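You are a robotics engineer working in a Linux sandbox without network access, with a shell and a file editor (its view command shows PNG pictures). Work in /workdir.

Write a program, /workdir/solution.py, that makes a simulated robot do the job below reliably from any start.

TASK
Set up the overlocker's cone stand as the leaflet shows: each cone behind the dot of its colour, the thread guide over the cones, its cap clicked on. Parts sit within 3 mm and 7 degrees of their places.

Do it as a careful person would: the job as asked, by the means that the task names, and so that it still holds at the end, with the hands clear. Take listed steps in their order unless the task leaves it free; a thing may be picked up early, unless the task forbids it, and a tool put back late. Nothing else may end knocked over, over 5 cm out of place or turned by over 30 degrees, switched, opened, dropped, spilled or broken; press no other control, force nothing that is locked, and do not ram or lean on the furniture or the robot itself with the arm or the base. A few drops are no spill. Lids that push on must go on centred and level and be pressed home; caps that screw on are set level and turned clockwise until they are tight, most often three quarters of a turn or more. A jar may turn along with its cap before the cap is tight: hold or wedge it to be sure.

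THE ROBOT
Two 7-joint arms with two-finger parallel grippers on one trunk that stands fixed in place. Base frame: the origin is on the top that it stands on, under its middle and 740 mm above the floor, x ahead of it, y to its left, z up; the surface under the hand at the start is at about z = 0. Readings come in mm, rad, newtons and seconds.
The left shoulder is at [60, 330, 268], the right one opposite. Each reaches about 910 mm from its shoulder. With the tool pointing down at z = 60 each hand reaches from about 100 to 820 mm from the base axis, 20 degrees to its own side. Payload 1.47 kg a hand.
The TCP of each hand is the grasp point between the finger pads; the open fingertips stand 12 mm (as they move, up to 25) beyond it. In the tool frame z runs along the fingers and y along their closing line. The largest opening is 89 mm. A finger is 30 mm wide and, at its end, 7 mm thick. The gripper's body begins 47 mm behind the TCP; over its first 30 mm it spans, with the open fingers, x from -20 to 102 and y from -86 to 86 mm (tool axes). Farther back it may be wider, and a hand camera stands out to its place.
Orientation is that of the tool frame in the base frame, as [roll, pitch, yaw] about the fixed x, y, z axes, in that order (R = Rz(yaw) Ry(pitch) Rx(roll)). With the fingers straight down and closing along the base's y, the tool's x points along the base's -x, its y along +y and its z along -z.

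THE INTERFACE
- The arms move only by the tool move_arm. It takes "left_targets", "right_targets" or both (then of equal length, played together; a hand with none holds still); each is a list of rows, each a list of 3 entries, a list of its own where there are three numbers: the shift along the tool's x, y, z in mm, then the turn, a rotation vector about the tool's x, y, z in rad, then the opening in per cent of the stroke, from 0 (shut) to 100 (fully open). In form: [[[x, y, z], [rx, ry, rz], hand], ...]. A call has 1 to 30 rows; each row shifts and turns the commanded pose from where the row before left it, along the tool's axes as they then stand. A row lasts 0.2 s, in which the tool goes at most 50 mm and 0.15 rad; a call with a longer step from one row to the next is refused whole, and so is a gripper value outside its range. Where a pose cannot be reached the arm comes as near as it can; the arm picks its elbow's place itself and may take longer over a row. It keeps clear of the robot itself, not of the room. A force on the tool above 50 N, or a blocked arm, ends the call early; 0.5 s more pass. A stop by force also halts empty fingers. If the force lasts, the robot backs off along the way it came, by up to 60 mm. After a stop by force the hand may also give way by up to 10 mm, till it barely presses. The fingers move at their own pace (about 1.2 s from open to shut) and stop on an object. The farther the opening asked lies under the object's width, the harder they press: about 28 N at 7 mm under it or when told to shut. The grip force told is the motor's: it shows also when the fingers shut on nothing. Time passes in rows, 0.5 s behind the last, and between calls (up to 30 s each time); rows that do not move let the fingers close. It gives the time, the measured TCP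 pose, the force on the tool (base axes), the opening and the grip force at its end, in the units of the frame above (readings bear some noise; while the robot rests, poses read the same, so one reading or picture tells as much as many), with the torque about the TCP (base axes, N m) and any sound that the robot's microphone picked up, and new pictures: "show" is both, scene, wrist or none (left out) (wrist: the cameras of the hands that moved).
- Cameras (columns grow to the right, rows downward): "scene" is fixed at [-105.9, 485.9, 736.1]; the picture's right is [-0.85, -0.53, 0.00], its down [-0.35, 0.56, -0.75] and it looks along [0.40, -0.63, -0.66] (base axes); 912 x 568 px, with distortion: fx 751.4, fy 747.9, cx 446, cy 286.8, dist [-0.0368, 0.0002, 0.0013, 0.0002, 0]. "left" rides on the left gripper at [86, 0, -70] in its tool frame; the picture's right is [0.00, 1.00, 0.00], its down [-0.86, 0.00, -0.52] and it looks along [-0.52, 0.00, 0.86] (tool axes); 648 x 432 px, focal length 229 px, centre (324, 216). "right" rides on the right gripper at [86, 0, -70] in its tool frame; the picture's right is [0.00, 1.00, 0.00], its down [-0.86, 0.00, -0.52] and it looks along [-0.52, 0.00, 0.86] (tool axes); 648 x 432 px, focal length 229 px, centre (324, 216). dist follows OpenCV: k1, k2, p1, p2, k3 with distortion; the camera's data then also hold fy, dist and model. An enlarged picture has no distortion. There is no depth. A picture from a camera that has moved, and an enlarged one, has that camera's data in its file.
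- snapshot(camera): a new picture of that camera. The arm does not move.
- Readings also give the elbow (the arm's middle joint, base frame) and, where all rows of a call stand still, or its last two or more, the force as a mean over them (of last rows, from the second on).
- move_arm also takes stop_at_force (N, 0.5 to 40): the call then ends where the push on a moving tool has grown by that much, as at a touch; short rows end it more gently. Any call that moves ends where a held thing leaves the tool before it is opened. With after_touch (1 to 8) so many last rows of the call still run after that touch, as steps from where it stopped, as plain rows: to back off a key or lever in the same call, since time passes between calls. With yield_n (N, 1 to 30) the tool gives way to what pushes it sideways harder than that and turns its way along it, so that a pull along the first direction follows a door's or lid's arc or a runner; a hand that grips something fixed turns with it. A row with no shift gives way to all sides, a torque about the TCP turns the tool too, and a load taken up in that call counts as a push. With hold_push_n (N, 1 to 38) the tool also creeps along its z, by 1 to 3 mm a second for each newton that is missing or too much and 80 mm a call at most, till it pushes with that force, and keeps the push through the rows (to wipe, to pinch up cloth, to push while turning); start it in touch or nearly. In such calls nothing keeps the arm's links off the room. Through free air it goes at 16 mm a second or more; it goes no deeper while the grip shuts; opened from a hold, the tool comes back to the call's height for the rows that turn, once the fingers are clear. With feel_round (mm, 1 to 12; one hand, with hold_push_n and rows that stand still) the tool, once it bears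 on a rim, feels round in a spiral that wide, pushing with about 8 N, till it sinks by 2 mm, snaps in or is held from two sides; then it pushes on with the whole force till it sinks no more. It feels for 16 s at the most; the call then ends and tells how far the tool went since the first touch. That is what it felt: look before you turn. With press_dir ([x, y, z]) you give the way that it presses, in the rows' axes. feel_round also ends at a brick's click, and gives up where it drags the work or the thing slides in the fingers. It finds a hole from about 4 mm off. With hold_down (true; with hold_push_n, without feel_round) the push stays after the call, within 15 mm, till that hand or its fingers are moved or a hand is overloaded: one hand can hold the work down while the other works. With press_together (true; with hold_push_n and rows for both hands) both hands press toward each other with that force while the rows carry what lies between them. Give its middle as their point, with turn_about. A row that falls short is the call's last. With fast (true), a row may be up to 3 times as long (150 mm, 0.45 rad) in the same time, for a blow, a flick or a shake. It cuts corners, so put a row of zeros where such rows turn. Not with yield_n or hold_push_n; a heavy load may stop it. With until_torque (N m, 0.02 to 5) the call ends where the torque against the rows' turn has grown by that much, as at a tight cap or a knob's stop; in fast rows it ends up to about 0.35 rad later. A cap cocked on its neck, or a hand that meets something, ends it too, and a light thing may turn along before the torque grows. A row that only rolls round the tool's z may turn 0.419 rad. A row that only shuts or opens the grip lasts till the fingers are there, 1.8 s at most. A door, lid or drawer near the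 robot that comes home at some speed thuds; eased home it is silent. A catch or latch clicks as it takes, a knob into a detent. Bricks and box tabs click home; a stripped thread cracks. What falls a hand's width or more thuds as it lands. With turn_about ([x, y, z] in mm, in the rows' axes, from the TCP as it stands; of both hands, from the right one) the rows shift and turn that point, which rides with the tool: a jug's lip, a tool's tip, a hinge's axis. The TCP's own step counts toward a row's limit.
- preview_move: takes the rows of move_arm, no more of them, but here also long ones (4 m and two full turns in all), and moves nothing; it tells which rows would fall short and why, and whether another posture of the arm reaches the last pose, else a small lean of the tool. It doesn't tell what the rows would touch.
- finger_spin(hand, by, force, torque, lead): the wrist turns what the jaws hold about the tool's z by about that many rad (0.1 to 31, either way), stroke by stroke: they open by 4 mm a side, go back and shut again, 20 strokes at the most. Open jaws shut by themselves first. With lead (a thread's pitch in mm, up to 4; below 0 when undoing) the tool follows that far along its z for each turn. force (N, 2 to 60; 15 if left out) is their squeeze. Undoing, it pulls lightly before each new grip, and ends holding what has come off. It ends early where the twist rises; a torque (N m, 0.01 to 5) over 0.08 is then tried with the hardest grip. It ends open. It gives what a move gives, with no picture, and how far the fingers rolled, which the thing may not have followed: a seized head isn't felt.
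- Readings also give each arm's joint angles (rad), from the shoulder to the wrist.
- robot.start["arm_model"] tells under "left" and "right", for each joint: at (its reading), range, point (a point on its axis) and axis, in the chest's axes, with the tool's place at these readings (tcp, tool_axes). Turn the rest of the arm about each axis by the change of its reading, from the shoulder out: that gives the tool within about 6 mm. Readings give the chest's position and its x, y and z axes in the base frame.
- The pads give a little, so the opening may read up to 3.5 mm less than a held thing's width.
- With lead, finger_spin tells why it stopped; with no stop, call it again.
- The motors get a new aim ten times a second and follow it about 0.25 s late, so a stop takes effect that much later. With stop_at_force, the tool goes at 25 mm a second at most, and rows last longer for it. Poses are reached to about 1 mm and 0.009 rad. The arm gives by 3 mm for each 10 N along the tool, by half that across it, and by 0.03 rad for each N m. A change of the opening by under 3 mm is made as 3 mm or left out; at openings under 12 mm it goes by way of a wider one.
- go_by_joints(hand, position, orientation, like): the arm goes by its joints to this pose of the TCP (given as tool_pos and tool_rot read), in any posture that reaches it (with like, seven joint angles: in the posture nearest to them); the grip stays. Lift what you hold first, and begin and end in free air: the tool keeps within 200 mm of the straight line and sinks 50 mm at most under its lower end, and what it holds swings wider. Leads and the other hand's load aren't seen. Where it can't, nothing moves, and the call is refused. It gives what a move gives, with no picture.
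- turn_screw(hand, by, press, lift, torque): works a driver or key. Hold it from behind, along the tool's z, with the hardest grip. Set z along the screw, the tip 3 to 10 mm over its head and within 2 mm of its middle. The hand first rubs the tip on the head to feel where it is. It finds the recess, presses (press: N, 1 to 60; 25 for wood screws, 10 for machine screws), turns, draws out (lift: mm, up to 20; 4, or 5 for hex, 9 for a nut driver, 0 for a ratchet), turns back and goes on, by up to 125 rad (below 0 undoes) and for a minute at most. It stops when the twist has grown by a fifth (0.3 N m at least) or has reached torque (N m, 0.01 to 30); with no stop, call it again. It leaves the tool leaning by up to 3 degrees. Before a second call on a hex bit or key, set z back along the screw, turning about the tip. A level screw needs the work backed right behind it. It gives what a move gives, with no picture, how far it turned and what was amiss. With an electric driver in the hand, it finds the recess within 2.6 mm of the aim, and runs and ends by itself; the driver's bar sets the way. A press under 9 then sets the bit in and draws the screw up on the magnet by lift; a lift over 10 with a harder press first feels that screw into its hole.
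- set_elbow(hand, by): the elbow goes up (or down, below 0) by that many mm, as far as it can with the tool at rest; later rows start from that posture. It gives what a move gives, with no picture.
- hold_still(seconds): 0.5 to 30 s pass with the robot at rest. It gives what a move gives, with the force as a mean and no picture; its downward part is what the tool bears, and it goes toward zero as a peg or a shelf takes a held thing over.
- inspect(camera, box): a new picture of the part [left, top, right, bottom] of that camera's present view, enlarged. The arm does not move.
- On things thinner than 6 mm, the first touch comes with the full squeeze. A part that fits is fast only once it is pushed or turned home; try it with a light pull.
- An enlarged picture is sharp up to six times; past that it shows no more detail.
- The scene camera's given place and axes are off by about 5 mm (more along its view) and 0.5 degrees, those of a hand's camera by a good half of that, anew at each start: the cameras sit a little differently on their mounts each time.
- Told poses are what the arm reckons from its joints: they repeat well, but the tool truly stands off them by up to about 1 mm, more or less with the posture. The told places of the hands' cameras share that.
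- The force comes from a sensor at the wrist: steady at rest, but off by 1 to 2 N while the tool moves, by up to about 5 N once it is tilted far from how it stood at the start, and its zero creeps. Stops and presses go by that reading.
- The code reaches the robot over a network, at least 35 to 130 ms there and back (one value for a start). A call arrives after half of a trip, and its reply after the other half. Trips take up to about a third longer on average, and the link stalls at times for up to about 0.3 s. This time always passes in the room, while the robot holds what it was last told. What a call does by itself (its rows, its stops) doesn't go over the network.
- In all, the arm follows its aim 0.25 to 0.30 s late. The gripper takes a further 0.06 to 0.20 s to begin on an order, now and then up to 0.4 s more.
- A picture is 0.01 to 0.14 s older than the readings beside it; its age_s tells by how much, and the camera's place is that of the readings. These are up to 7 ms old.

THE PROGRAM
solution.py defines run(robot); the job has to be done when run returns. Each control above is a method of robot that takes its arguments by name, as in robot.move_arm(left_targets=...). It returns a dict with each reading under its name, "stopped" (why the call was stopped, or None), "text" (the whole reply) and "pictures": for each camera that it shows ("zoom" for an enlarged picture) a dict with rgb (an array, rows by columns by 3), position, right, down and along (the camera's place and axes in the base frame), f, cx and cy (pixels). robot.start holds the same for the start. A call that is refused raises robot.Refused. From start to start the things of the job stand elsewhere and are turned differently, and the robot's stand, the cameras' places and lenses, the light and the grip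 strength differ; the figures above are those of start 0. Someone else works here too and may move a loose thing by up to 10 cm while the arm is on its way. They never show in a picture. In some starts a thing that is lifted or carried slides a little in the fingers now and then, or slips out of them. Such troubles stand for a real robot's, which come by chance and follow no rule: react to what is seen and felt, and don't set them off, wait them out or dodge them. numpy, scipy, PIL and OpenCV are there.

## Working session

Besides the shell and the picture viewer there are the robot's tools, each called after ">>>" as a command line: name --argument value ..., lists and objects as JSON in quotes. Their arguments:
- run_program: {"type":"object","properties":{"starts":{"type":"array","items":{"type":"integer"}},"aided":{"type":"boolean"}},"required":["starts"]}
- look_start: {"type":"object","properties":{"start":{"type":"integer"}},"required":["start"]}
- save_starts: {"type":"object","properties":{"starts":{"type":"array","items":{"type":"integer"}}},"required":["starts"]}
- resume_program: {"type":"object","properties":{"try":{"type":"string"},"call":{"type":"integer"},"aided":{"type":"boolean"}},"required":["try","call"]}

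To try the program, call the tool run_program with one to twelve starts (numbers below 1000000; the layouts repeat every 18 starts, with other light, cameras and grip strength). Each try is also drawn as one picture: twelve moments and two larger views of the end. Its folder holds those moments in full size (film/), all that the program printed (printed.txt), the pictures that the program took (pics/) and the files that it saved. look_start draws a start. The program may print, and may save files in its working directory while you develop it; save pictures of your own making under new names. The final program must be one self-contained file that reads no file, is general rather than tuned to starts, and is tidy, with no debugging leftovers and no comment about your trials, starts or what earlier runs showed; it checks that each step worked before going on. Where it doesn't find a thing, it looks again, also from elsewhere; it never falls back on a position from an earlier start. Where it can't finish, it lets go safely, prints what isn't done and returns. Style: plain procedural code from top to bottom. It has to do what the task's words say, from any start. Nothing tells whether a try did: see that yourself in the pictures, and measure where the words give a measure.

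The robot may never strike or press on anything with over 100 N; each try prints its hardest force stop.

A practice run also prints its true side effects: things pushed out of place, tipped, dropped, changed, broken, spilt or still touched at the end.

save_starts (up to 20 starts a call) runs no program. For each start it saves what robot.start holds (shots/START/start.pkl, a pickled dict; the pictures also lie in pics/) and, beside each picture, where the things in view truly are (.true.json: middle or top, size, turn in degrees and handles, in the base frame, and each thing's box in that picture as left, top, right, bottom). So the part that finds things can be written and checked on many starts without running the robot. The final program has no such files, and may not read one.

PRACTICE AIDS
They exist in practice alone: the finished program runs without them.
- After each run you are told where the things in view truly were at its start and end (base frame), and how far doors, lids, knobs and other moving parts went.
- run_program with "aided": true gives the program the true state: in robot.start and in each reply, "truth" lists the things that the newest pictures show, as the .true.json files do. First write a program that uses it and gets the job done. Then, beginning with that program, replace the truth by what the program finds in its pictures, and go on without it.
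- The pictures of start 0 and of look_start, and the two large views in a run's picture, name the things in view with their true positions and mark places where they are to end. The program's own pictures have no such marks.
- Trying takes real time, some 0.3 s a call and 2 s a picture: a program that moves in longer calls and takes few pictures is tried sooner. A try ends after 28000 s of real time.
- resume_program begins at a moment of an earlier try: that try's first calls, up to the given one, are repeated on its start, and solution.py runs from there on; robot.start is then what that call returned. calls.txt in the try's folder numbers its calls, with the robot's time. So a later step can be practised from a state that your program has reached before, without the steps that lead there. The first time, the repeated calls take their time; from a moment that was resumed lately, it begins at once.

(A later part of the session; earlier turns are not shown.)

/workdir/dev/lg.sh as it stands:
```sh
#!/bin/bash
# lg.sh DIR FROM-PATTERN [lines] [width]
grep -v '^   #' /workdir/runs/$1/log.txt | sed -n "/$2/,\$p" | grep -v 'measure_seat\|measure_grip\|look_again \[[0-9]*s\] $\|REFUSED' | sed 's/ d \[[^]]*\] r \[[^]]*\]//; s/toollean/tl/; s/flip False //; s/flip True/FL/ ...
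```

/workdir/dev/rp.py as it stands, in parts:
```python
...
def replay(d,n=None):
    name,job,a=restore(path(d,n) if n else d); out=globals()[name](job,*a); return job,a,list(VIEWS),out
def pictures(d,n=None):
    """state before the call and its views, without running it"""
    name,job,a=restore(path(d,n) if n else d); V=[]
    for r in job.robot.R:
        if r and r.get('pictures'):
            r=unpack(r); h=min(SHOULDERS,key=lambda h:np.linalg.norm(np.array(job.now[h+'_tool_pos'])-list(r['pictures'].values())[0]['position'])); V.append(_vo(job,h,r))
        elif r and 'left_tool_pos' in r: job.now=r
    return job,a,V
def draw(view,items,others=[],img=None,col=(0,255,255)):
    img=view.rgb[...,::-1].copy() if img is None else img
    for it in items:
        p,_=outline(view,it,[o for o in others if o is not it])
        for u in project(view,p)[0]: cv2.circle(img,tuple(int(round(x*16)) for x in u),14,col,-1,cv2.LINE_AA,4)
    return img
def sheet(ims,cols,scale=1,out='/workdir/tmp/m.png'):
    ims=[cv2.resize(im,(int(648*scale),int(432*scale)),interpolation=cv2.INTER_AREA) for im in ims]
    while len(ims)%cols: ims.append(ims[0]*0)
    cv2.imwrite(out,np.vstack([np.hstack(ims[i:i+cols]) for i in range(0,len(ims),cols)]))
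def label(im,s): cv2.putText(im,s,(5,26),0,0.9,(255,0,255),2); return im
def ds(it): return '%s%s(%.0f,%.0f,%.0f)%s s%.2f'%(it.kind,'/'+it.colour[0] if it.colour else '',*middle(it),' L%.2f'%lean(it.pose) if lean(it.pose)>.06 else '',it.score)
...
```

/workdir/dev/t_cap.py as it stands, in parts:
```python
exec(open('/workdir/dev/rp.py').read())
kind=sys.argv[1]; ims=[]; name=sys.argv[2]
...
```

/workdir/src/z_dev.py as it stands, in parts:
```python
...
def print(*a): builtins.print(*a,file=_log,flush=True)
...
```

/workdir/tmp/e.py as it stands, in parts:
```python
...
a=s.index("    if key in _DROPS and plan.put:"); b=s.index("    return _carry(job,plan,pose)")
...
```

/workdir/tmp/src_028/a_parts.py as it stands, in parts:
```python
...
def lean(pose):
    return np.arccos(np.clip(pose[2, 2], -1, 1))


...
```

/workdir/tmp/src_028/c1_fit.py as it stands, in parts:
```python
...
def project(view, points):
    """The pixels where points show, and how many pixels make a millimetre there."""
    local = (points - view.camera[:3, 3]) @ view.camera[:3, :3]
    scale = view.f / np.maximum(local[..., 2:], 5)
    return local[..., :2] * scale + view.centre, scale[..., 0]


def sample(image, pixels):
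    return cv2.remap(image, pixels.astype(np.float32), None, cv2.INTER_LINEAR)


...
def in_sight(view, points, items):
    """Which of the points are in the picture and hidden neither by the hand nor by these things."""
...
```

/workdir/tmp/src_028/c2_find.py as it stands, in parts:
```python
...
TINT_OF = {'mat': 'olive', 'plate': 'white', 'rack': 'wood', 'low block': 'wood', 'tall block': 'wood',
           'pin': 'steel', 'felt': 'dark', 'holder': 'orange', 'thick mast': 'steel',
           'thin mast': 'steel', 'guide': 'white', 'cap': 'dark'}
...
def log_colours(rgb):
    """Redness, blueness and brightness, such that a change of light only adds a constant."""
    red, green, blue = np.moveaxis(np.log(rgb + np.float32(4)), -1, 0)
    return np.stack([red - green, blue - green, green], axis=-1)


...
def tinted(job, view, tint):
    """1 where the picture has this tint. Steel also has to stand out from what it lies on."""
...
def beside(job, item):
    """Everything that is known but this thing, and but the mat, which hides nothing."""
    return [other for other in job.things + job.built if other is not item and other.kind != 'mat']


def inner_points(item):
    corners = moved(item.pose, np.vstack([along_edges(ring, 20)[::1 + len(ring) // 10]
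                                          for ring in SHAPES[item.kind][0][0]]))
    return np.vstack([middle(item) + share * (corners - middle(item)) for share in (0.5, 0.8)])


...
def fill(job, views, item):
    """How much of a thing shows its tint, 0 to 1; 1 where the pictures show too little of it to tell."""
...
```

```bash
cd /workdir && for s in 103 91 97 93; do awk '/INJECTED/{inj=1} /slipped out/{ if(!inj) print p4 "\n" p3 "\n" p2 "\n" p1 "\n" $0; inj=0} /^   #/{p4=p3;p3=p2;p2=p1; p1=$0}' runs/029_start$s/log.txt | cut -c1-130; done; dev/lg.sh 029_start103 '== felt 2' 60 150 | grep -v 'loose.*tilt 0/0\|dragged'; dev/lg.sh 029_start93 '== pin 0' 22 170 | grep -v 'sits.*True'; grep -A3 "6.*\[6\]" runs/029_start94/log.txt | grep -A2 'w 68' | cut -c1-120 | head -24
```

```text
   #388 584s r m [ 230.3 -428.    52.9] F [ 0.2 -1.   0.1] w 68.0 0.0    
   #389 586s r m [ 230.5 -428.5   31.5] F [-0.2 -0.3  0.3] w 68.0 0.1 [6]   
   #390 587s r m [ 230.7 -428.    32.2] F [-0.8  0.8  8.3] w 47.6 16.5    
   #392 590s r m [ 230.2 -427.7   46.5] F [-0.2 -0.2  0.5] w 48.4 0.1 [12]  stopped in row 4 (right hand): the held thing left the
felt 2: it slipped out of the fingers
   #472 712s r m [ 229.9 -427.9   31.9] F [-0.3 -0.3  1.4] w 50.1 2.6    
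   #474 715s r m [ 229.6 -427.6   60.3] F [ 0.  -0.4 -0.2] w 50.1 2.3 [12]   
   #476 717s r m [ 228.7 -427.4  253.3] F [-0.1 -0.2 -0.1] w 50.1 2.2    
   #477 718s r J [ 281.9 -261.7  262.3] F [ 0.5 -1.4  0.7] w 48.8 0.0  [ 0.9 -0.4 -0.4  2.3  3.  -1.2 -1.6] stopped (right hand): 
felt 3: it slipped out of the fingers
   #602 880s r m [ 262.1 -160.3   93.6] F [ 0.1 -0.3 -0.2] w 67.6 0.0    
   #603 882s r m [ 252.6 -158.    65.6] F [-0.1 -0.1  3.2] w 67.6 0.1 [6]   
   #604 884s r m [ 252.9 -157.2   65.8] F [0.7 2.2 3.8] w 47.6 7.1    
   #606 887s r m [ 254.1 -159.    72.8] F [-0.8 -0.1 -0.3] w 49.1 15.9 [12]  stopped in row 3 (right hand): the held thing left th
felt 3: it slipped out of the fingers
   #603 882s r m [ 252.6 -158.    65.6] F [-0.1 -0.1  3.2] w 67.6 0.1 [6]   
   #604 884s r m [ 252.9 -157.2   65.8] F [0.7 2.2 3.8] w 47.6 7.1    
   #606 887s r m [ 254.1 -159.    72.8] F [-0.8 -0.1 -0.3] w 49.1 15.9 [12]  stopped in row 3 (right hand): the held thing left th
   #608 889s r m [ 254.4 -159.   255.4] F [-0.1 -0.3 -0.2] w 46.0 0.1   stopped in row 5 (right hand): the held thing left the too
felt 3: it slipped out of the fingers
   #377 602s r m [ 183.1 -431.3   31.9] F [-0.1 -0.2  0.2] w 67.7 0.1 [6]   
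   #378 604s r m [ 183.3 -431.5   31.9] F [ 0.3 -0.2  1. ] w 51.7 6.2   stopped in row 1 (right hand): the held thing left the too
   #379 605s r m [ 183.3 -431.4   31.7] F [-0.1 -0.1  0.2] w 52.7 1.2   stopped in row 1 (right hand): the held thing left the too
   #381 608s r m [ 183.1 -431.1   45.9] F [0. 0. 0.] w 48.3 0.0 [12]  stopped in row 4 (right hand): the held thing left the tool;
felt 3: it slipped out of the fingers
   #1097 1509s r m [ 249.3 -187.8   89.4] F [-0.6  0.  -0.7] w 59.9 0.1    
   #1098 1510s r m [ 252.8 -186.    63.9] F [-0.2  0.   2.5] w 59.9 0.1 [6]   
   #1099 1512s r m [ 251.7 -185.7   64. ] F [-0.4 -0.6  3.1] w 42.9 16.9    
   #1101 1516s r m [ 249.8 -187.8   90.7] F [-0.3 -0.1 -0.7] w 45.6 0.0 [12]  stopped in row 6 (right hand): the held thing left t
felt 3: it slipped out of the fingers
   #148 235s r m [232.5 173.9  89. ] F [-0.3  0.4  0. ] w 29.7 0.0 [6]   
   #149 236s r m [232.5 173.9  88.9] F [-0.2  0.2 -0.1] w 7.9 27.6    
   #151 240s r m [232.8 173.4 117.2] F [-0.3  0.3 -0.5] w 7.9 28.2 [12]   
   #153 242s r m [232.4 173.5 309.2] F [-0.2  0.  -0.4] w 0.0 22.2   stopped in row 5 (right hand): the held thing left the tool; 
pin 4: it slipped out of the fingers
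== felt 2 real 1146 cpu 103
 take felt(103,-433,6) s0.54 right cost 40 stop [ 230.9 -429. 8.6] L0.0 tl 0.59 pitch -0.55
 take felt(231,-429,14) s0.45 right cost -5 FL put tl 0.00 pitch -0.00
felt 3: it slipped out of the fingers
 v063 look_around [9s] +felt(278,-358,32) L0.53 s0.30 TRUE (276, -362, 29)/39 (286, -195, 50)/144
 take felt(278,-358,32) L0.53 s0.30 right cost 40 put tl 0.53 pitch -0.00
 v064 look_again [8s] -guide(388,-200,26) s0.61 +guide(220,-278,36) s0.31 +felt(287,-194,49) L0.60 s0.45
 v065 loose [0s] felt(276,-362,29) L0.68 s0.65 True ERR [-0.2 0. -0.1] tilt 39/39
 take felt(276,-362,29) L0.68 s0.65 right cost 76 stop [ 264.5 -494.2 8.6] L0.0 tl 0.38 pitch 0.30
 v067 loose [0s] felt(276,-362,29) L0.68 s0.63 True ERR [-0.2 0. -0.1] tilt 39/39
 DRAG felt(287,-194,49) L0.60 s0.45
 v069 survey [7s] +felt(265,-494,14) s0.41 TRUE (265, -494, 14)/0 (286, -195, 50)/144
 take felt(265,-494,14) s0.41 right cost 23 put tl 0.00 pitch -0.00
 v074 sits [0s] felt(258,-162,35) s0.29 False ERR [ 0.7 0.1 -13.7] tilt 0/14 TRUE [257, -162, 49]
felt 3: it does not sit in its place
 v075 look_around [5s] +felt(253,-164,35) s0.32 TRUE (257, -162, 49)/14 (282, -195, 51)/141
 take felt(253,-164,35) s0.32 right cost 48 put tl 0.01 pitch -0.00
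 v077 loose [2s] felt(254,-163,42) L0.24 s0.49 True ERR [-2.9 -1.2 -7.4] tilt 14/14
 take felt(254,-163,42) L0.24 s0.49 right cost 79 stop [ 298.2 -461.7 8.6] L0.0 tl 0.35 pitch -0.55
 v079 loose [1s] felt(252,-161,41) L0.24 s0.46 True ERR [-5.2 0.9 -7.5] tilt 14/14
felt 3: it slipped out of the fingers
felt 3: it slipped out of the fingers
 v080 look_around [8s] TRUE (144, -204, 27)/87 (254, -219, 46)/180
 v081 survey [6s] TRUE (144, -204, 27)/87 (254, -219, 46)/180
 v082 survey [4s] TRUE (144, -204, 27)/87 (254, -219, 46)/180
 v083 survey [7s] TRUE (144, -204, 27)/87 (254, -219, 46)/180
Not done: felt 3, felt 4, thick mast 1, thin mast 1, guide 1, cap 1
== pin 0 real 249 cpu 55
 take pin(233,15,59) s0.57 right cost 18 FL put tl 0.00 pitch -0.00
 v003 loose [0s] pin(232,16,59) s0.71 True ERR [ 0.3 -0.6 0. ] tilt 0/0
== pin 1 real 347 cpu 56
 take pin(233,67,59) s0.52 right cost 15 FL put tl 0.01 pitch -0.00
 v008 loose [0s] pin(232,68,59) s0.67 True ERR [-0.2 -0.6 0. ] tilt 0/0
== pin 2 real 412 cpu 57
 take pin(233,119,58) s0.53 right cost 10 put tl 0.00 pitch -0.00
 v013 loose [0s] pin(232,121,58) s0.70 True ERR [ 0.2 0.2 -1. ] tilt 0/0
== pin 3 real 491 cpu 58
 take pin(233,172,59) s0.45 right cost 7 put tl 0.00 pitch -0.00
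 v018 loose [0s] pin(232,173,59) s0.73 True ERR [ 0.3 0.4 -0.4] tilt 0/0
pin 4: it slipped out of the fingers
 v019 look_around [1s] +pin(231,172,58) s0.58 TRUE (231, 172, 59)/0
 take pin(231,172,58) s0.58 right cost 7 put tl 0.01 pitch -0.00
 v021 loose [0s] pin(230,172,58) s0.67 True ERR [-0.6 0.4 -0.9] tilt 1/0
== felt 0 real 603 cpu 60
 take felt(127,-491,5) s0.56 right cost -14 FL put tl 0.00 pitch -0.00
```

```bash
cd /workdir && cat > tmp/a.py <<'EOF'
import glob,re,sys,numpy as np
rows=[]
for f in sorted(sum([glob.glob(f'runs/{r}_*/log.txt') for r in sys.argv[1:]],[])):
    L=open(f).read().split('\n'); kind=None
    for i,l in enumerate(L):
        if l.startswith('=='): kind=l.split(' real')[0][3:-2]
        if l.startswith(' take'): tk=l
        if kind=='felt' and '[12]' in l and l.startswith('   #'):
            j=i-1
            while j>i-5 and '[6]' not in L[j]: j-=1
            if j==i-5: continue
            def p(l):
                m=re.search(r'm \[([^]]*)\] F \[([^]]*)\] w (\S+) (\S+)',l); return 'z%.1f Fz%4.1f w%s/%4s%s'%(float(m.group(1).split()[2]),float(m.group(2).split()[2]),m.group(3),m.group(4),' LEFT' if 'left the' in l else '')
            rows.append((' stop ' in tk,'pitch -0.00' not in tk and 'pitch 0.00' not in tk,'LEFT' in p(l),f[9:17],' | '.join(p(x) for x in L[j:i+1] if x.startswith('   #'))))
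for r in sorted(rows): print('stop' if r[0] else 'put ','ask' if r[1] else '   ',*r[3:])
EOF
python3 tmp/a.py 029 | cut -c1-150
```

```text
put      start100 z22.8 Fz 1.1 w67.6/ 0.1 | z23.1 Fz 2.9 w50.1/ 3.4 | z51.0 Fz 0.8 w50.1/ 3.1
put      start100 z31.1 Fz 1.4 w67.6/ 0.0 | z31.9 Fz 4.0 w50.1/ 4.0 | z60.1 Fz 1.2 w50.1/ 2.7
put      start103 z22.9 Fz 0.2 w67.6/ 0.0 | z23.3 Fz 1.6 w50.1/ 2.8 | z51.2 Fz 0.1 w50.1/ 2.7
put      start103 z30.9 Fz 0.3 w67.6/ 0.1 | z32.0 Fz 2.3 w50.1/ 3.3 | z59.6 Fz 0.0 w50.1/ 3.1
put      start103 z31.3 Fz 0.6 w68.0/ 0.0 | z32.3 Fz 3.9 w50.1/ 2.7 | z59.2 Fz 0.3 w50.1/ 2.6
put      start103 z31.6 Fz 0.3 w67.6/ 0.1 | z31.9 Fz 1.4 w50.1/ 2.6 | z60.3 Fz-0.2 w50.1/ 2.3
put      start103 z31.7 Fz 0.2 w67.6/ 0.1 | z32.0 Fz 1.5 w50.1/ 3.0 | z59.8 Fz 0.0 w50.1/ 2.4
put      start103 z31.8 Fz 0.1 w67.6/ 0.0 | z32.2 Fz 1.1 w50.1/ 2.4 | z60.2 Fz 0.1 w50.1/ 2.4
put      start103 z32.2 Fz 0.4 w68.0/ 0.1 | z32.6 Fz 4.1 w44.5/14.7 | z60.0 Fz 0.2 w48.8/ 3.7
put      start91/ z23.3 Fz 0.2 w67.7/ 0.0 | z23.7 Fz 1.8 w50.0/ 3.2 | z51.2 Fz-0.1 w50.0/ 2.5
put      start91/ z28.9 Fz 0.1 w67.7/ 0.0 | z29.4 Fz 1.4 w50.0/ 2.5 | z56.3 Fz 0.1 w50.0/ 2.8
put      start91/ z31.8 Fz 0.4 w67.7/ 0.1 | z32.3 Fz 1.9 w50.0/ 3.3 | z60.0 Fz 0.3 w50.0/ 3.0
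put      start91/ z32.0 Fz 0.1 w67.7/ 0.1 | z32.2 Fz 2.1 w49.6/ 5.6 | z59.7 Fz 0.1 w50.0/ 2.8
put      start91/ z32.1 Fz 0.2 w68.0/ 0.0 | z32.6 Fz 1.8 w47.6/ 5.7 | z60.3 Fz-0.1 w47.6/ 5.1
put      start91/ z32.4 Fz 0.2 w67.7/ 0.1 | z32.5 Fz 1.2 w50.0/ 3.0 | z60.3 Fz 0.1 w50.0/ 2.3
put      start93/ z23.5 Fz-0.1 w67.7/ 0.0 | z23.7 Fz 0.8 w50.2/ 2.3 | z51.8 Fz-0.3 w50.2/ 2.5
put      start93/ z23.8 Fz 0.2 w67.7/ 0.0 | z24.1 Fz 1.4 w50.2/ 2.0 | z52.3 Fz-0.2 w50.2/ 2.5
put      start93/ z31.5 Fz-0.1 w67.7/ 0.1 | z32.0 Fz 0.8 w50.2/ 3.5 | z59.8 Fz-0.4 w50.2/ 2.7
put      start93/ z31.9 Fz 0.0 w67.7/ 0.1 | z32.6 Fz 0.4 w50.2/ 3.0 | z60.3 Fz-0.4 w50.2/ 3.1
put      start94/ z22.6 Fz 0.1 w67.6/ 0.0 | z22.9 Fz 2.1 w50.4/ 2.9 | z51.6 Fz 0.0 w50.0/ 2.5
put      start94/ z23.4 Fz 0.2 w67.6/ 0.0 | z23.6 Fz 2.2 w50.0/ 2.7 | z51.6 Fz-0.6 w50.0/ 2.4
put      start94/ z31.7 Fz 0.2 w67.6/ 0.1 | z32.1 Fz 2.3 w50.4/ 3.8 | z60.2 Fz 0.2 w50.0/ 2.9
put      start94/ z31.8 Fz-0.2 w67.6/ 0.0 | z32.2 Fz 0.7 w50.0/ 3.1 | z59.7 Fz-0.6 w50.0/ 3.0
put      start94/ z32.0 Fz 0.0 w67.6/ 0.0 | z32.3 Fz 0.8 w50.4/ 2.6 | z60.5 Fz 0.1 w50.0/ 2.2
put      start94/ z32.0 Fz 0.1 w67.6/ 0.1 | z32.3 Fz 1.5 w50.0/ 3.6 | z60.3 Fz 0.1 w50.0/ 2.8
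put      start94/ z32.0 Fz 0.2 w67.6/ 0.0 | z32.3 Fz 1.9 w50.0/ 3.3 | z60.1 Fz-0.2 w50.0/ 2.3
put      start94/ z54.1 Fz 0.2 w67.6/ 0.0 | z54.5 Fz 1.3 w50.0/ 3.2 | z83.0 Fz 0.1 w50.0/ 2.3
put      start95/ z22.7 Fz-0.2 w67.6/ 0.0 | z23.1 Fz 1.5 w49.9/ 3.5 | z51.1 Fz-0.4 w49.9/ 3.3
put      start95/ z30.9 Fz 0.1 w67.2/ 0.1 | z31.8 Fz 5.4 w50.4/ 5.0 | z59.7 Fz-0.1 w49.7/ 2.7
put      start95/ z31.3 Fz-0.3 w67.6/ 0.1 | z32.1 Fz 1.5 w50.4/ 3.1 | z60.8 Fz-0.3 w49.9/ 2.4
put      start95/ z31.4 Fz-0.2 w67.6/ 0.1 | z31.7 Fz 0.9 w49.9/ 2.7 | z59.7 Fz-0.4 w49.9/ 3.0
put      start95/ z31.6 Fz 0.1 w67.6/ 0.0 | z32.1 Fz 2.1 w49.9/ 4.0 | z60.0 Fz-0.1 w49.9/ 3.7
put      start95/ z32.0 Fz 0.3 w67.6/ 0.0 | z32.3 Fz 1.8 w49.9/ 3.4 | z60.6 Fz 0.3 w49.9/ 2.5
put      start95/ z42.7 Fz 0.0 w67.6/ 0.1 | z42.8 Fz 0.5 w49.9/ 3.2 | z63.3 Fz-0.3 w49.9/ 3.0
put      start96/ z23.0 Fz 0.2 w59.6/ 0.1 | z23.2 Fz 1.0 w50.0/ 3.1 | z51.1 Fz 0.2 w50.0/ 3.3
put      start96/ z29.8 Fz 0.1 w68.0/ 0.0 | z30.1 Fz 0.7 w50.4/ 2.9 | z56.1 Fz-0.1 w50.4/ 2.8
put      start96/ z31.3 Fz 0.3 w67.6/ 0.0 | z32.0 Fz 1.2 w50.0/ 3.0 | z60.6 Fz 0.2 w50.0/ 2.6
put      start96/ z31.6 Fz-0.1 w67.6/ 0.1 | z32.0 Fz 1.4 w50.0/ 2.6 | z60.3 Fz 0.0 w50.0/ 2.7
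put      start96/ z31.7 Fz 0.6 w68.0/ 0.0 | z32.0 Fz 1.4 w50.4/ 3.4 | z59.4 Fz 0.4 w50.4/ 2.3
put      start96/ z31.8 Fz 0.1 w68.0/ 0.0 | z32.2 Fz 2.8 w50.8/ 3.4 | z60.1 Fz-0.2 w50.0/ 3.1
put      start96/ z32.7 Fz 0.6 w68.0/ 0.1 | z33.2 Fz 1.5 w50.0/ 1.6 | z61.3 Fz 0.4 w50.0/ 2.2
put      start96/ z54.6 Fz 0.3 w68.0/ 0.0 | z55.0 Fz 1.1 w50.4/ 3.2 | z82.7 Fz 0.0 w50.0/ 1.7
put      start96/ z59.7 Fz-0.1 w59.6/ 0.0 | z60.2 Fz 0.6 w50.4/ 3.2 | z86.7 Fz-0.4 w52.4/ 1.7
put      start97/ z24.0 Fz-0.6 w67.5/ 0.1 | z24.4 Fz 1.1 w50.0/ 3.0 | z51.8 Fz-0.8 w50.0/ 2.9
put      start97/ z28.0 Fz-0.2 w67.5/ 0.1 | z28.2 Fz 1.3 w50.0/ 2.9 | z55.2 Fz-0.4 w50.0/ 2.4
put      start97/ z31.7 Fz-0.3 w67.5/ 0.1 | z32.3 Fz 2.2 w50.0/ 4.0 | z60.0 Fz-0.2 w50.0/ 3.0
put      start97/ z36.6 Fz-0.4 w67.5/ 0.0 | z37.3 Fz 0.6 w50.0/ 2.7 | z64.1 Fz-0.6 w50.0/ 2.8
put      start103 z31.5 Fz 0.3 w68.0/ 0.1 | z32.2 Fz 8.3 w47.6/16.5 | z46.5 Fz 0.5 w48.4/ 0.1 LEFT
put      start91/ z31.9 Fz 0.2 w67.7/ 0.1 | z31.9 Fz 1.0 w51.7/ 6.2 LEFT | z31.7 Fz 0.2 w52.7/ 1.2 LEFT | z45.9 Fz 0.0 w48.3/ 0.0 LEFT
stop ask start103 z28.0 Fz 0.8 w67.6/ 0.1 | z28.4 Fz 5.2 w47.2/ 5.7 | z51.6 Fz 0.4 w47.2/ 5.1
stop ask start103 z44.6 Fz 0.6 w60.1/ 0.1 | z44.7 Fz 0.9 w46.8/ 5.6 | z70.5 Fz 0.2 w46.8/ 5.4
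stop ask start103 z66.0 Fz 0.3 w67.6/ 0.1 | z66.0 Fz 0.6 w47.6/ 5.6 | z93.0 Fz 0.3 w47.6/ 4.8
stop ask start91/ z36.2 Fz 0.2 w59.5/ 0.1 | z37.3 Fz 0.5 w47.6/ 6.8 | z60.9 Fz 0.1 w47.3/ 5.1
stop ask start91/ z62.1 Fz 0.3 w59.8/ 0.0 | z62.9 Fz 3.2 w47.6/ 6.2 | z90.0 Fz 0.2 w47.3/ 5.4
stop ask start94/ z56.9 Fz 0.7 w60.1/ 0.1 | z57.8 Fz 2.7 w48.4/ 5.2 | z83.9 Fz 0.3 w48.0/ 4.7
stop ask start94/ z58.3 Fz 0.4 w60.1/ 0.1 | z59.0 Fz 2.1 w48.4/ 4.9 | z85.2 Fz-0.1 w48.0/ 4.3
stop ask start95/ z27.7 Fz-0.3 w67.6/ 0.0 | z28.0 Fz 0.9 w47.6/ 4.7 | z51.7 Fz-0.4 w47.6/ 4.5
stop ask start95/ z47.1 Fz-0.1 w67.6/ 0.0 | z47.7 Fz 1.6 w48.1/ 4.9 | z75.2 Fz-0.4 w48.1/ 4.7
stop ask start95/ z64.6 Fz 0.4 w60.0/ 0.1 | z65.0 Fz 1.6 w48.1/ 5.1 | z91.8 Fz 0.1 w48.1/ 4.8
stop ask start96/ z56.9 Fz-0.1 w59.6/ 0.1 | z57.4 Fz 3.3 w48.4/ 5.1 | z83.5 Fz-0.3 w48.4/ 4.7
stop ask start96/ z62.3 Fz-0.3 w60.1/ 0.0 | z62.7 Fz 0.5 w48.0/ 4.3 | z90.3 Fz-0.2 w48.0/ 4.3
stop ask start96/ z63.5 Fz 0.4 w68.0/ 0.0 | z63.8 Fz 0.8 w48.4/ 4.6 | z91.7 Fz 0.4 w48.4/ 4.5
stop ask start97/ z33.4 Fz-0.8 w67.5/ 0.0 | z33.5 Fz-0.2 w47.5/ 5.2 | z60.1 Fz-1.0 w47.5/ 5.7
stop ask start103 z65.6 Fz 3.2 w67.6/ 0.1 | z65.8 Fz 3.8 w47.6/ 7.1 | z72.8 Fz-0.3 w49.1/15.9 LEFT
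stop ask start97/ z63.9 Fz 2.5 w59.9/ 0.1 | z64.0 Fz 3.1 w42.9/16.9 | z90.7 Fz-0.7 w45.6/ 0.0 LEFT
```

```bash
cd /workdir && export OMP_NUM_THREADS=1 OPENBLAS_NUM_THREADS=1 && cat > dev/t4.py <<'EOF'
"""t4.py RUN:n,n : replay and overlay"""
exec(open('/workdir/dev/rp.py').read())
ims=[]
for arg in sys.argv[1:]:
    d,ns=arg.split(':')
    for n in map(int,ns.split(',')):
        t=time.time(); job,a,V,out=replay(d,n); im=(255*(V[0].rgb[...,::-1]/255.)**0.6).astype(np.uint8).copy(); it=a[1]
        print(d,n,ds(it),out,'%.1fs'%(time.time()-t))
        ims.append(label(draw(V[0],[it],[it]+beside(job,it),im),d[-3:]+' %d s%.2f L%.2f'%(n,it.score,lean(it.pose))))
sheet(ims,4,0.7)
EOF
python3 dev/t4.py 029_start103:51,54,36,49,77,79 029_start91:52,71 029_start93:42,44 029_start97:58,61; grep -n "take\|loose" runs/029_start93/log.txt | sed -n 24,34p | cut -c1-140;  grep -B12 -A3 "the hand met" runs/029_start95/log.txt | cut -c1-220 | head -18
```

```text
029_start103 51 felt(230,-428,14) s0.67 True 0.1s
029_start103 54 felt(230,-428,14) s0.67 True 0.1s
029_start103 36 felt(283,-199,53) s0.37 False 1.8s
029_start103 49 felt(282,-196,45) L0.34 s0.38 False 1.8s
029_start103 77 felt(254,-163,42) L0.24 s0.49 True 2.4s
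029_start103 79 felt(252,-161,41) L0.24 s0.46 True 1.8s
029_start91 52 felt(182,-431,14) s0.64 True 0.1s
029_start91 71 felt(272,-246,28) L0.65 s0.21 False 1.5s
029_start93 42 felt(218,-174,38) s0.62 True 0.2s
029_start93 44 felt(217,-173,37) s0.53 True 2.3s
029_start97 58 felt(257,-191,41) L0.21 s0.53 True 1.7s
029_start97 61 felt(257,-192,41) L0.21 s0.46 True 1.7s
278:  v044 measure_loose [2s] felt(217,-173,37) s0.53 d [-1.2  1.7 -1. ] r [ 3.6 -3.5  0.4] True ERR [-1.2  1.   0.5] tilt 1/180
280: take felt(217,-173,37) s0.53 right cost 4 flip True put toollean 0.02 pitch -0.00
284:  v046 measure_loose [0s] felt(218,-175,38) s0.61 d [ 0.7 -2.   1.2] r [-4.5  3.4  0. ] True ERR [-0.4 -0.7  1.7] tilt 3/180
286: take felt(218,-175,38) s0.61 right cost 10 flip True put toollean 0.05 pitch -0.00
290:  v048 measure_loose [2s] felt(218,-173,37) s0.56 d [ 0.2  1.7 -1.1] r [ 4.6 -1.4 -0.4] True ERR [-0.2  0.7  0.5] tilt 0/180
292: take felt(218,-173,37) s0.56 right cost 12 flip True put toollean 0.00 pitch -0.00
296:  v050 measure_loose [0s] felt(218,-175,38) s0.62 d [ 0.  -1.4  1.1] r [-4.2  1.2 -0. ] True ERR [-0.1 -0.6  1.6] tilt 3/180
298: take felt(218,-175,38) s0.62 right cost 11 flip True put toollean 0.05 pitch -0.00
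302:  v052 measure_loose [2s] felt(216,-173,37) s0.53 d [-1.3  1.5 -1.1] r [ 4.2 -2.9  0.3] True ERR [-1.6  0.7  0.5] tilt 1/180
304: take felt(216,-173,37) s0.53 right cost 4 flip True put toollean 0.01 pitch -0.00
308:  v054 measure_loose [0s] felt(218,-175,38) s0.62 d [ 1.2 -1.6  1.1] r [-4.1  3.   0. ] True ERR [-0.3 -0.7  1.6] tilt 3/180
   #383 516s r J [ 357.8 -369.   260.5] F [ 0.  -0.1  0.5] w 88.8 0.1  [-0.1 -0.6 -0.   2.5 -0.   1.3 -1.6]  
   #387 518s r J [ 357.6 -369.2  260. ] F [-0.1 -0.1 -0.1] w 88.8 0.0  [-0.1 -0.6  0.   2.5  0.   1.3 -0. ]  
   #391 521s r J [ 357.7 -368.7  259.8] F [0. 0. 0.] w 88.8 0.2  [-0.1 -0.6  0.   2.5  0.   1.3  1.6]  
  v049 look_around [5s] +felt(311,-342,27) L0.57 s0.45 TRUE (115, -435, 5)/0 (310, -342, 27)/149
 take felt(311,-342,27) L0.57 s0.45 right cost 21 flip True put toollean 0.57 pitch -0.00
   #395 527s r J [ 389.6 -344.1  369.6] F [-0.3 -0.1 -0.1] w 88.8 0.0  [-0.1 -0.5  0.   2.1  0.   1.5  1.6]  
   #396 533s r J [ 389.3 -344.4  369.9] F [-0.1  0.2 -0.1] w 88.8 0.1  [-1.2  0.1  1.3  1.6  3.1 -1.5 -1.5]  
   #397 535s r J [ 320.  -341.5  253.2] F [ 0.1 -0.6 -0.7] w 88.8 0.1  [-0.4  0.3  0.5  1.9  3.1 -1.6  0.3]  
  v050 look_again [0s] 
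   #400 537s r m [ 320.2 -342.4  101. ] F [ 0.  -0.9 -1. ] w 67.6 0.1    
  v051 measure_loose [0s] felt(310,-342,27) L0.56 s0.60 d [-0.2 -0.2 -0.4] r [-0.1 -1.  -0.1] True ERR [ 0.3  0.1 -0.2] tilt 32/149
   #402 538s r m [ 335.2 -342.1   84.3] F [-0.2 -0.9 -0.9] w 67.6 0.0   stopped in row 1 (right hand): the force on the tool passed its limit at 54 N (the reading {'stops so far': '1, the hardest at 54 N'}
felt 3: the hand met something on its way
   #403 539s r m [ 335.4 -342.2   85.9] F [ 0.1 -0.9 -0.7] w 67.6 0.0    {'stops so far': '1, the hardest at 54 N'}
   #405 540s r m [ 336.  -341.9  255.1] F [ 0.2 -0.7 -1. ] w 67.6 0.0    {'stops so far': '1, the hardest at 54 N'}
   #406 542s r m [ 336.  -342.1  254.8] F [ 0.2 -0.7 -0.9] w 88.8 0.2    {'stops so far': '1, the hardest at 54 N'}
   #407 544s r J [ 389.7 -344.   370.3] F [ 0.1  0.  -0.1] w 88.8 0.0  [-1.3  0.1  1.3  1.6  3.1 -1.5  1.7]  {'stops so far': '1, the hardest at 54 N'}
   #408 550s r J [ 389.5 -343.9  370.2] F [0.1 0.2 0. ] w 88.8 0.0  [ 0.  -0.5 -0.   2.1 -0.   1.5 -1.6]  {'stops so far': '1, the hardest at 54 N'}
```

View /workdir/tmp/m.png

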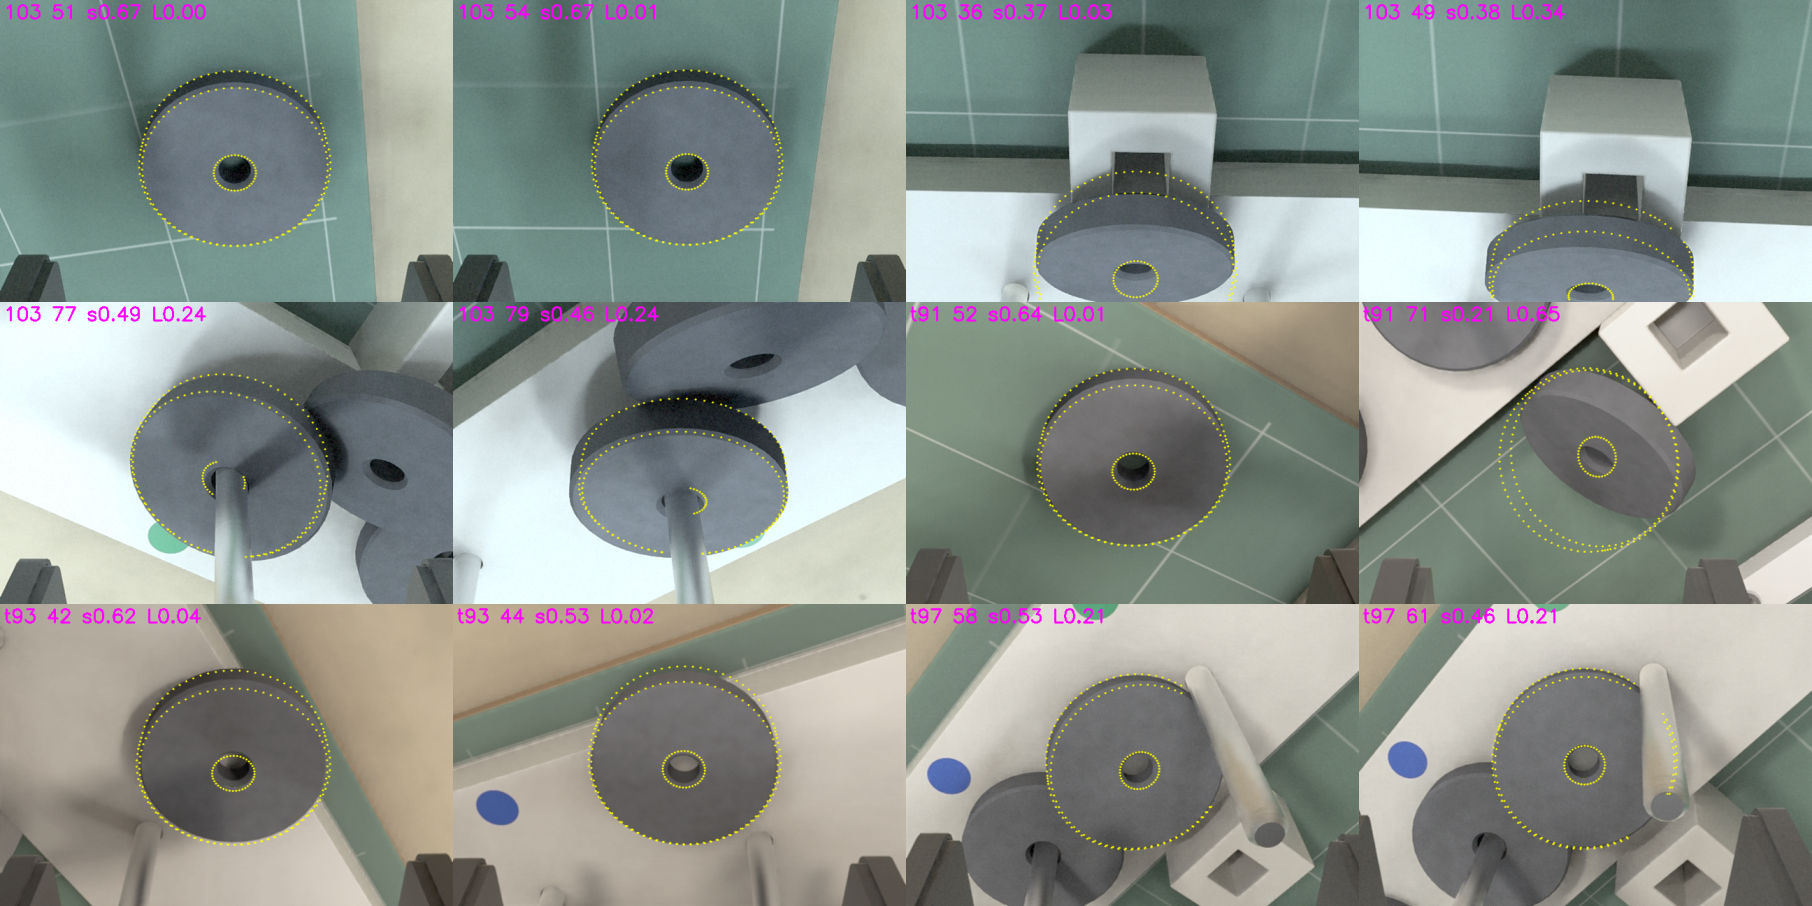

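```bash
cd /workdir && export OMP_NUM_THREADS=1 OPENBLAS_NUM_THREADS=1 && grep -H "look_a.* -[a-z]" runs/02[5-9]*/log.txt | cut -c6-150 | sed 's/log.txt://; s/TRUE.*//' | grep -v start75 | head -40; cat > tmp/a.py <<'EOF'
exec(open('/workdir/dev/rp.py').read())
ims=[]
for d,n,k in (('029_start94',60,'cone'),('029_start103',64,'guide')):
    job,a,V=pictures(d,n); v=V[0]; its=[i for i in job.things if i.kind==k and fill(job,V,i)<.4]
    for it in its:
        im=v.rgb[...,::-1].copy(); P=inner_points(it); s=in_sight(v,P,beside(job,it))
        for u in project(v,P[s])[0]: cv2.circle(im,tuple(map(int,u)),1,(255,0,255),-1)
        t=tinted(job,v,it.colour or TINT_OF[it.kind]); ims+=[im,np.dstack([t*255]*3).astype(np.uint8)]
        c=log_colours(v.rgb)-job.whites[v.hand]; print(fill(job,V,it),np.median(sample(c,project(v,P[s])[0][None])[0],axis=0).round(2).tolist())
sheet(ims,2,1.1)
EOF
python3 tmp/a.py
```

```text
025_start63/  v040 look_around [1s] -felt(320,-634,12) L0.32 s0.64 +felt(705,-421,10) L0.61 s0.55
025_start63/  v072 look_again [1s] -cone/y(422,43,64) s0.45 +cone/y(422,45,62) s0.45
025_start64/  v024 look_around [4s] -felt(299,-207,10) L0.36 s0.59 +felt(91,-501,5) s0.66 +felt(306,-195,12) L0.41 s0.42
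025_start65/  v017 look_again [0s] -cone/g(322,445,62) s0.51
025_start66/  v131 look_again [1s] -cap(300,-200,270) s0.50 +cap(273,-94,38) L3.14 s0.79
025_start69/  v071 look_again [1s] -cone/g(323,195,62) s0.58 +cone/g(323,196,62) s0.32
025_start72/  v074 look_again [1s] -cone/g(271,143,62) s0.55 +cone/g(272,144,63) s0.46
025_start73/  v036 look_around [4s] -felt(250,-208,3) L0.39 s0.45 +felt(15,-531,5) s0.65 +felt(318,-295,24) L0.33 s0.35
027_start74/  v067 look_around [5s] -cone/r(322,197,64) s0.66 +cone/r(355,144,64) s0.58 
027_start78/  v012 look_again [6s] -cone/g(322,343,64) s0.43 +cone/g(321,344,63) s0.32
027_start78/  v062 look_again [5s] -cone/g(321,344,63) s0.32 +cone/g(323,344,64) s0.39
027_start79/  v074 look_again [5s] -cone/y(421,44,60) s0.49 +cone/y(420,45,61) s0.38
027_start79/  v120 look_again [0s] -cap(563,-798,16) L0.35 s0.44
027_start80/  v060 look_again [1s] -holder(417,-378,33) s0.54 +holder(417,-378,33) s0.42
027_start80/  v072 look_again [6s] -cone/y(426,67,62) s0.62 +cone/y(426,68,62) s0.40
027_start80/  v114 look_again [0s] -cap(568,-793,17) L0.52 s0.57
027_start83/  v040 look_around [5s] -felt(136,-227,5) s0.72 +felt(144,-150,5) s0.59 
029_start100/  v043 look_again [3s] -cone/r(321,44,60) s0.57 +cone/r(320,44,60) s0.38 +pin(246,-152,63) s0.30 +pin(205,-93,33) L1.73 s0.3
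029_start100/  v066 look_again [3s] -cone/g(331,143,60) s0.51
029_start100/  v073 look_around [3s] -felt(89,-501,5) s0.72 +felt(28,-538,5) s0.61 
029_start103/  v064 look_again [8s] -guide(388,-200,26) s0.61 +guide(220,-278,36) s0.31 +felt(287,-194,49) L0.60 s0.45
029_start91/  v029 look_around [5s] -felt(-68,3,11) L0.25 s0.56 +felt(14,-531,5) s0.68 +felt(228,-379,14) s0.44 
029_start94/  v060 look_again [0s] -cone/y(422,44,60) s0.59
029_start96/  v174 look_again [0s] -cone/y(421,244,60) s0.54 +cone/y(422,245,60) s0.35
0.269866943359375 [0.07999999821186066, -0.20000000298023224, -0.4300000071525574]
0.19388253348214285 [0.09000000357627869, -0.019999999552965164, 0.07000000029802322]
```

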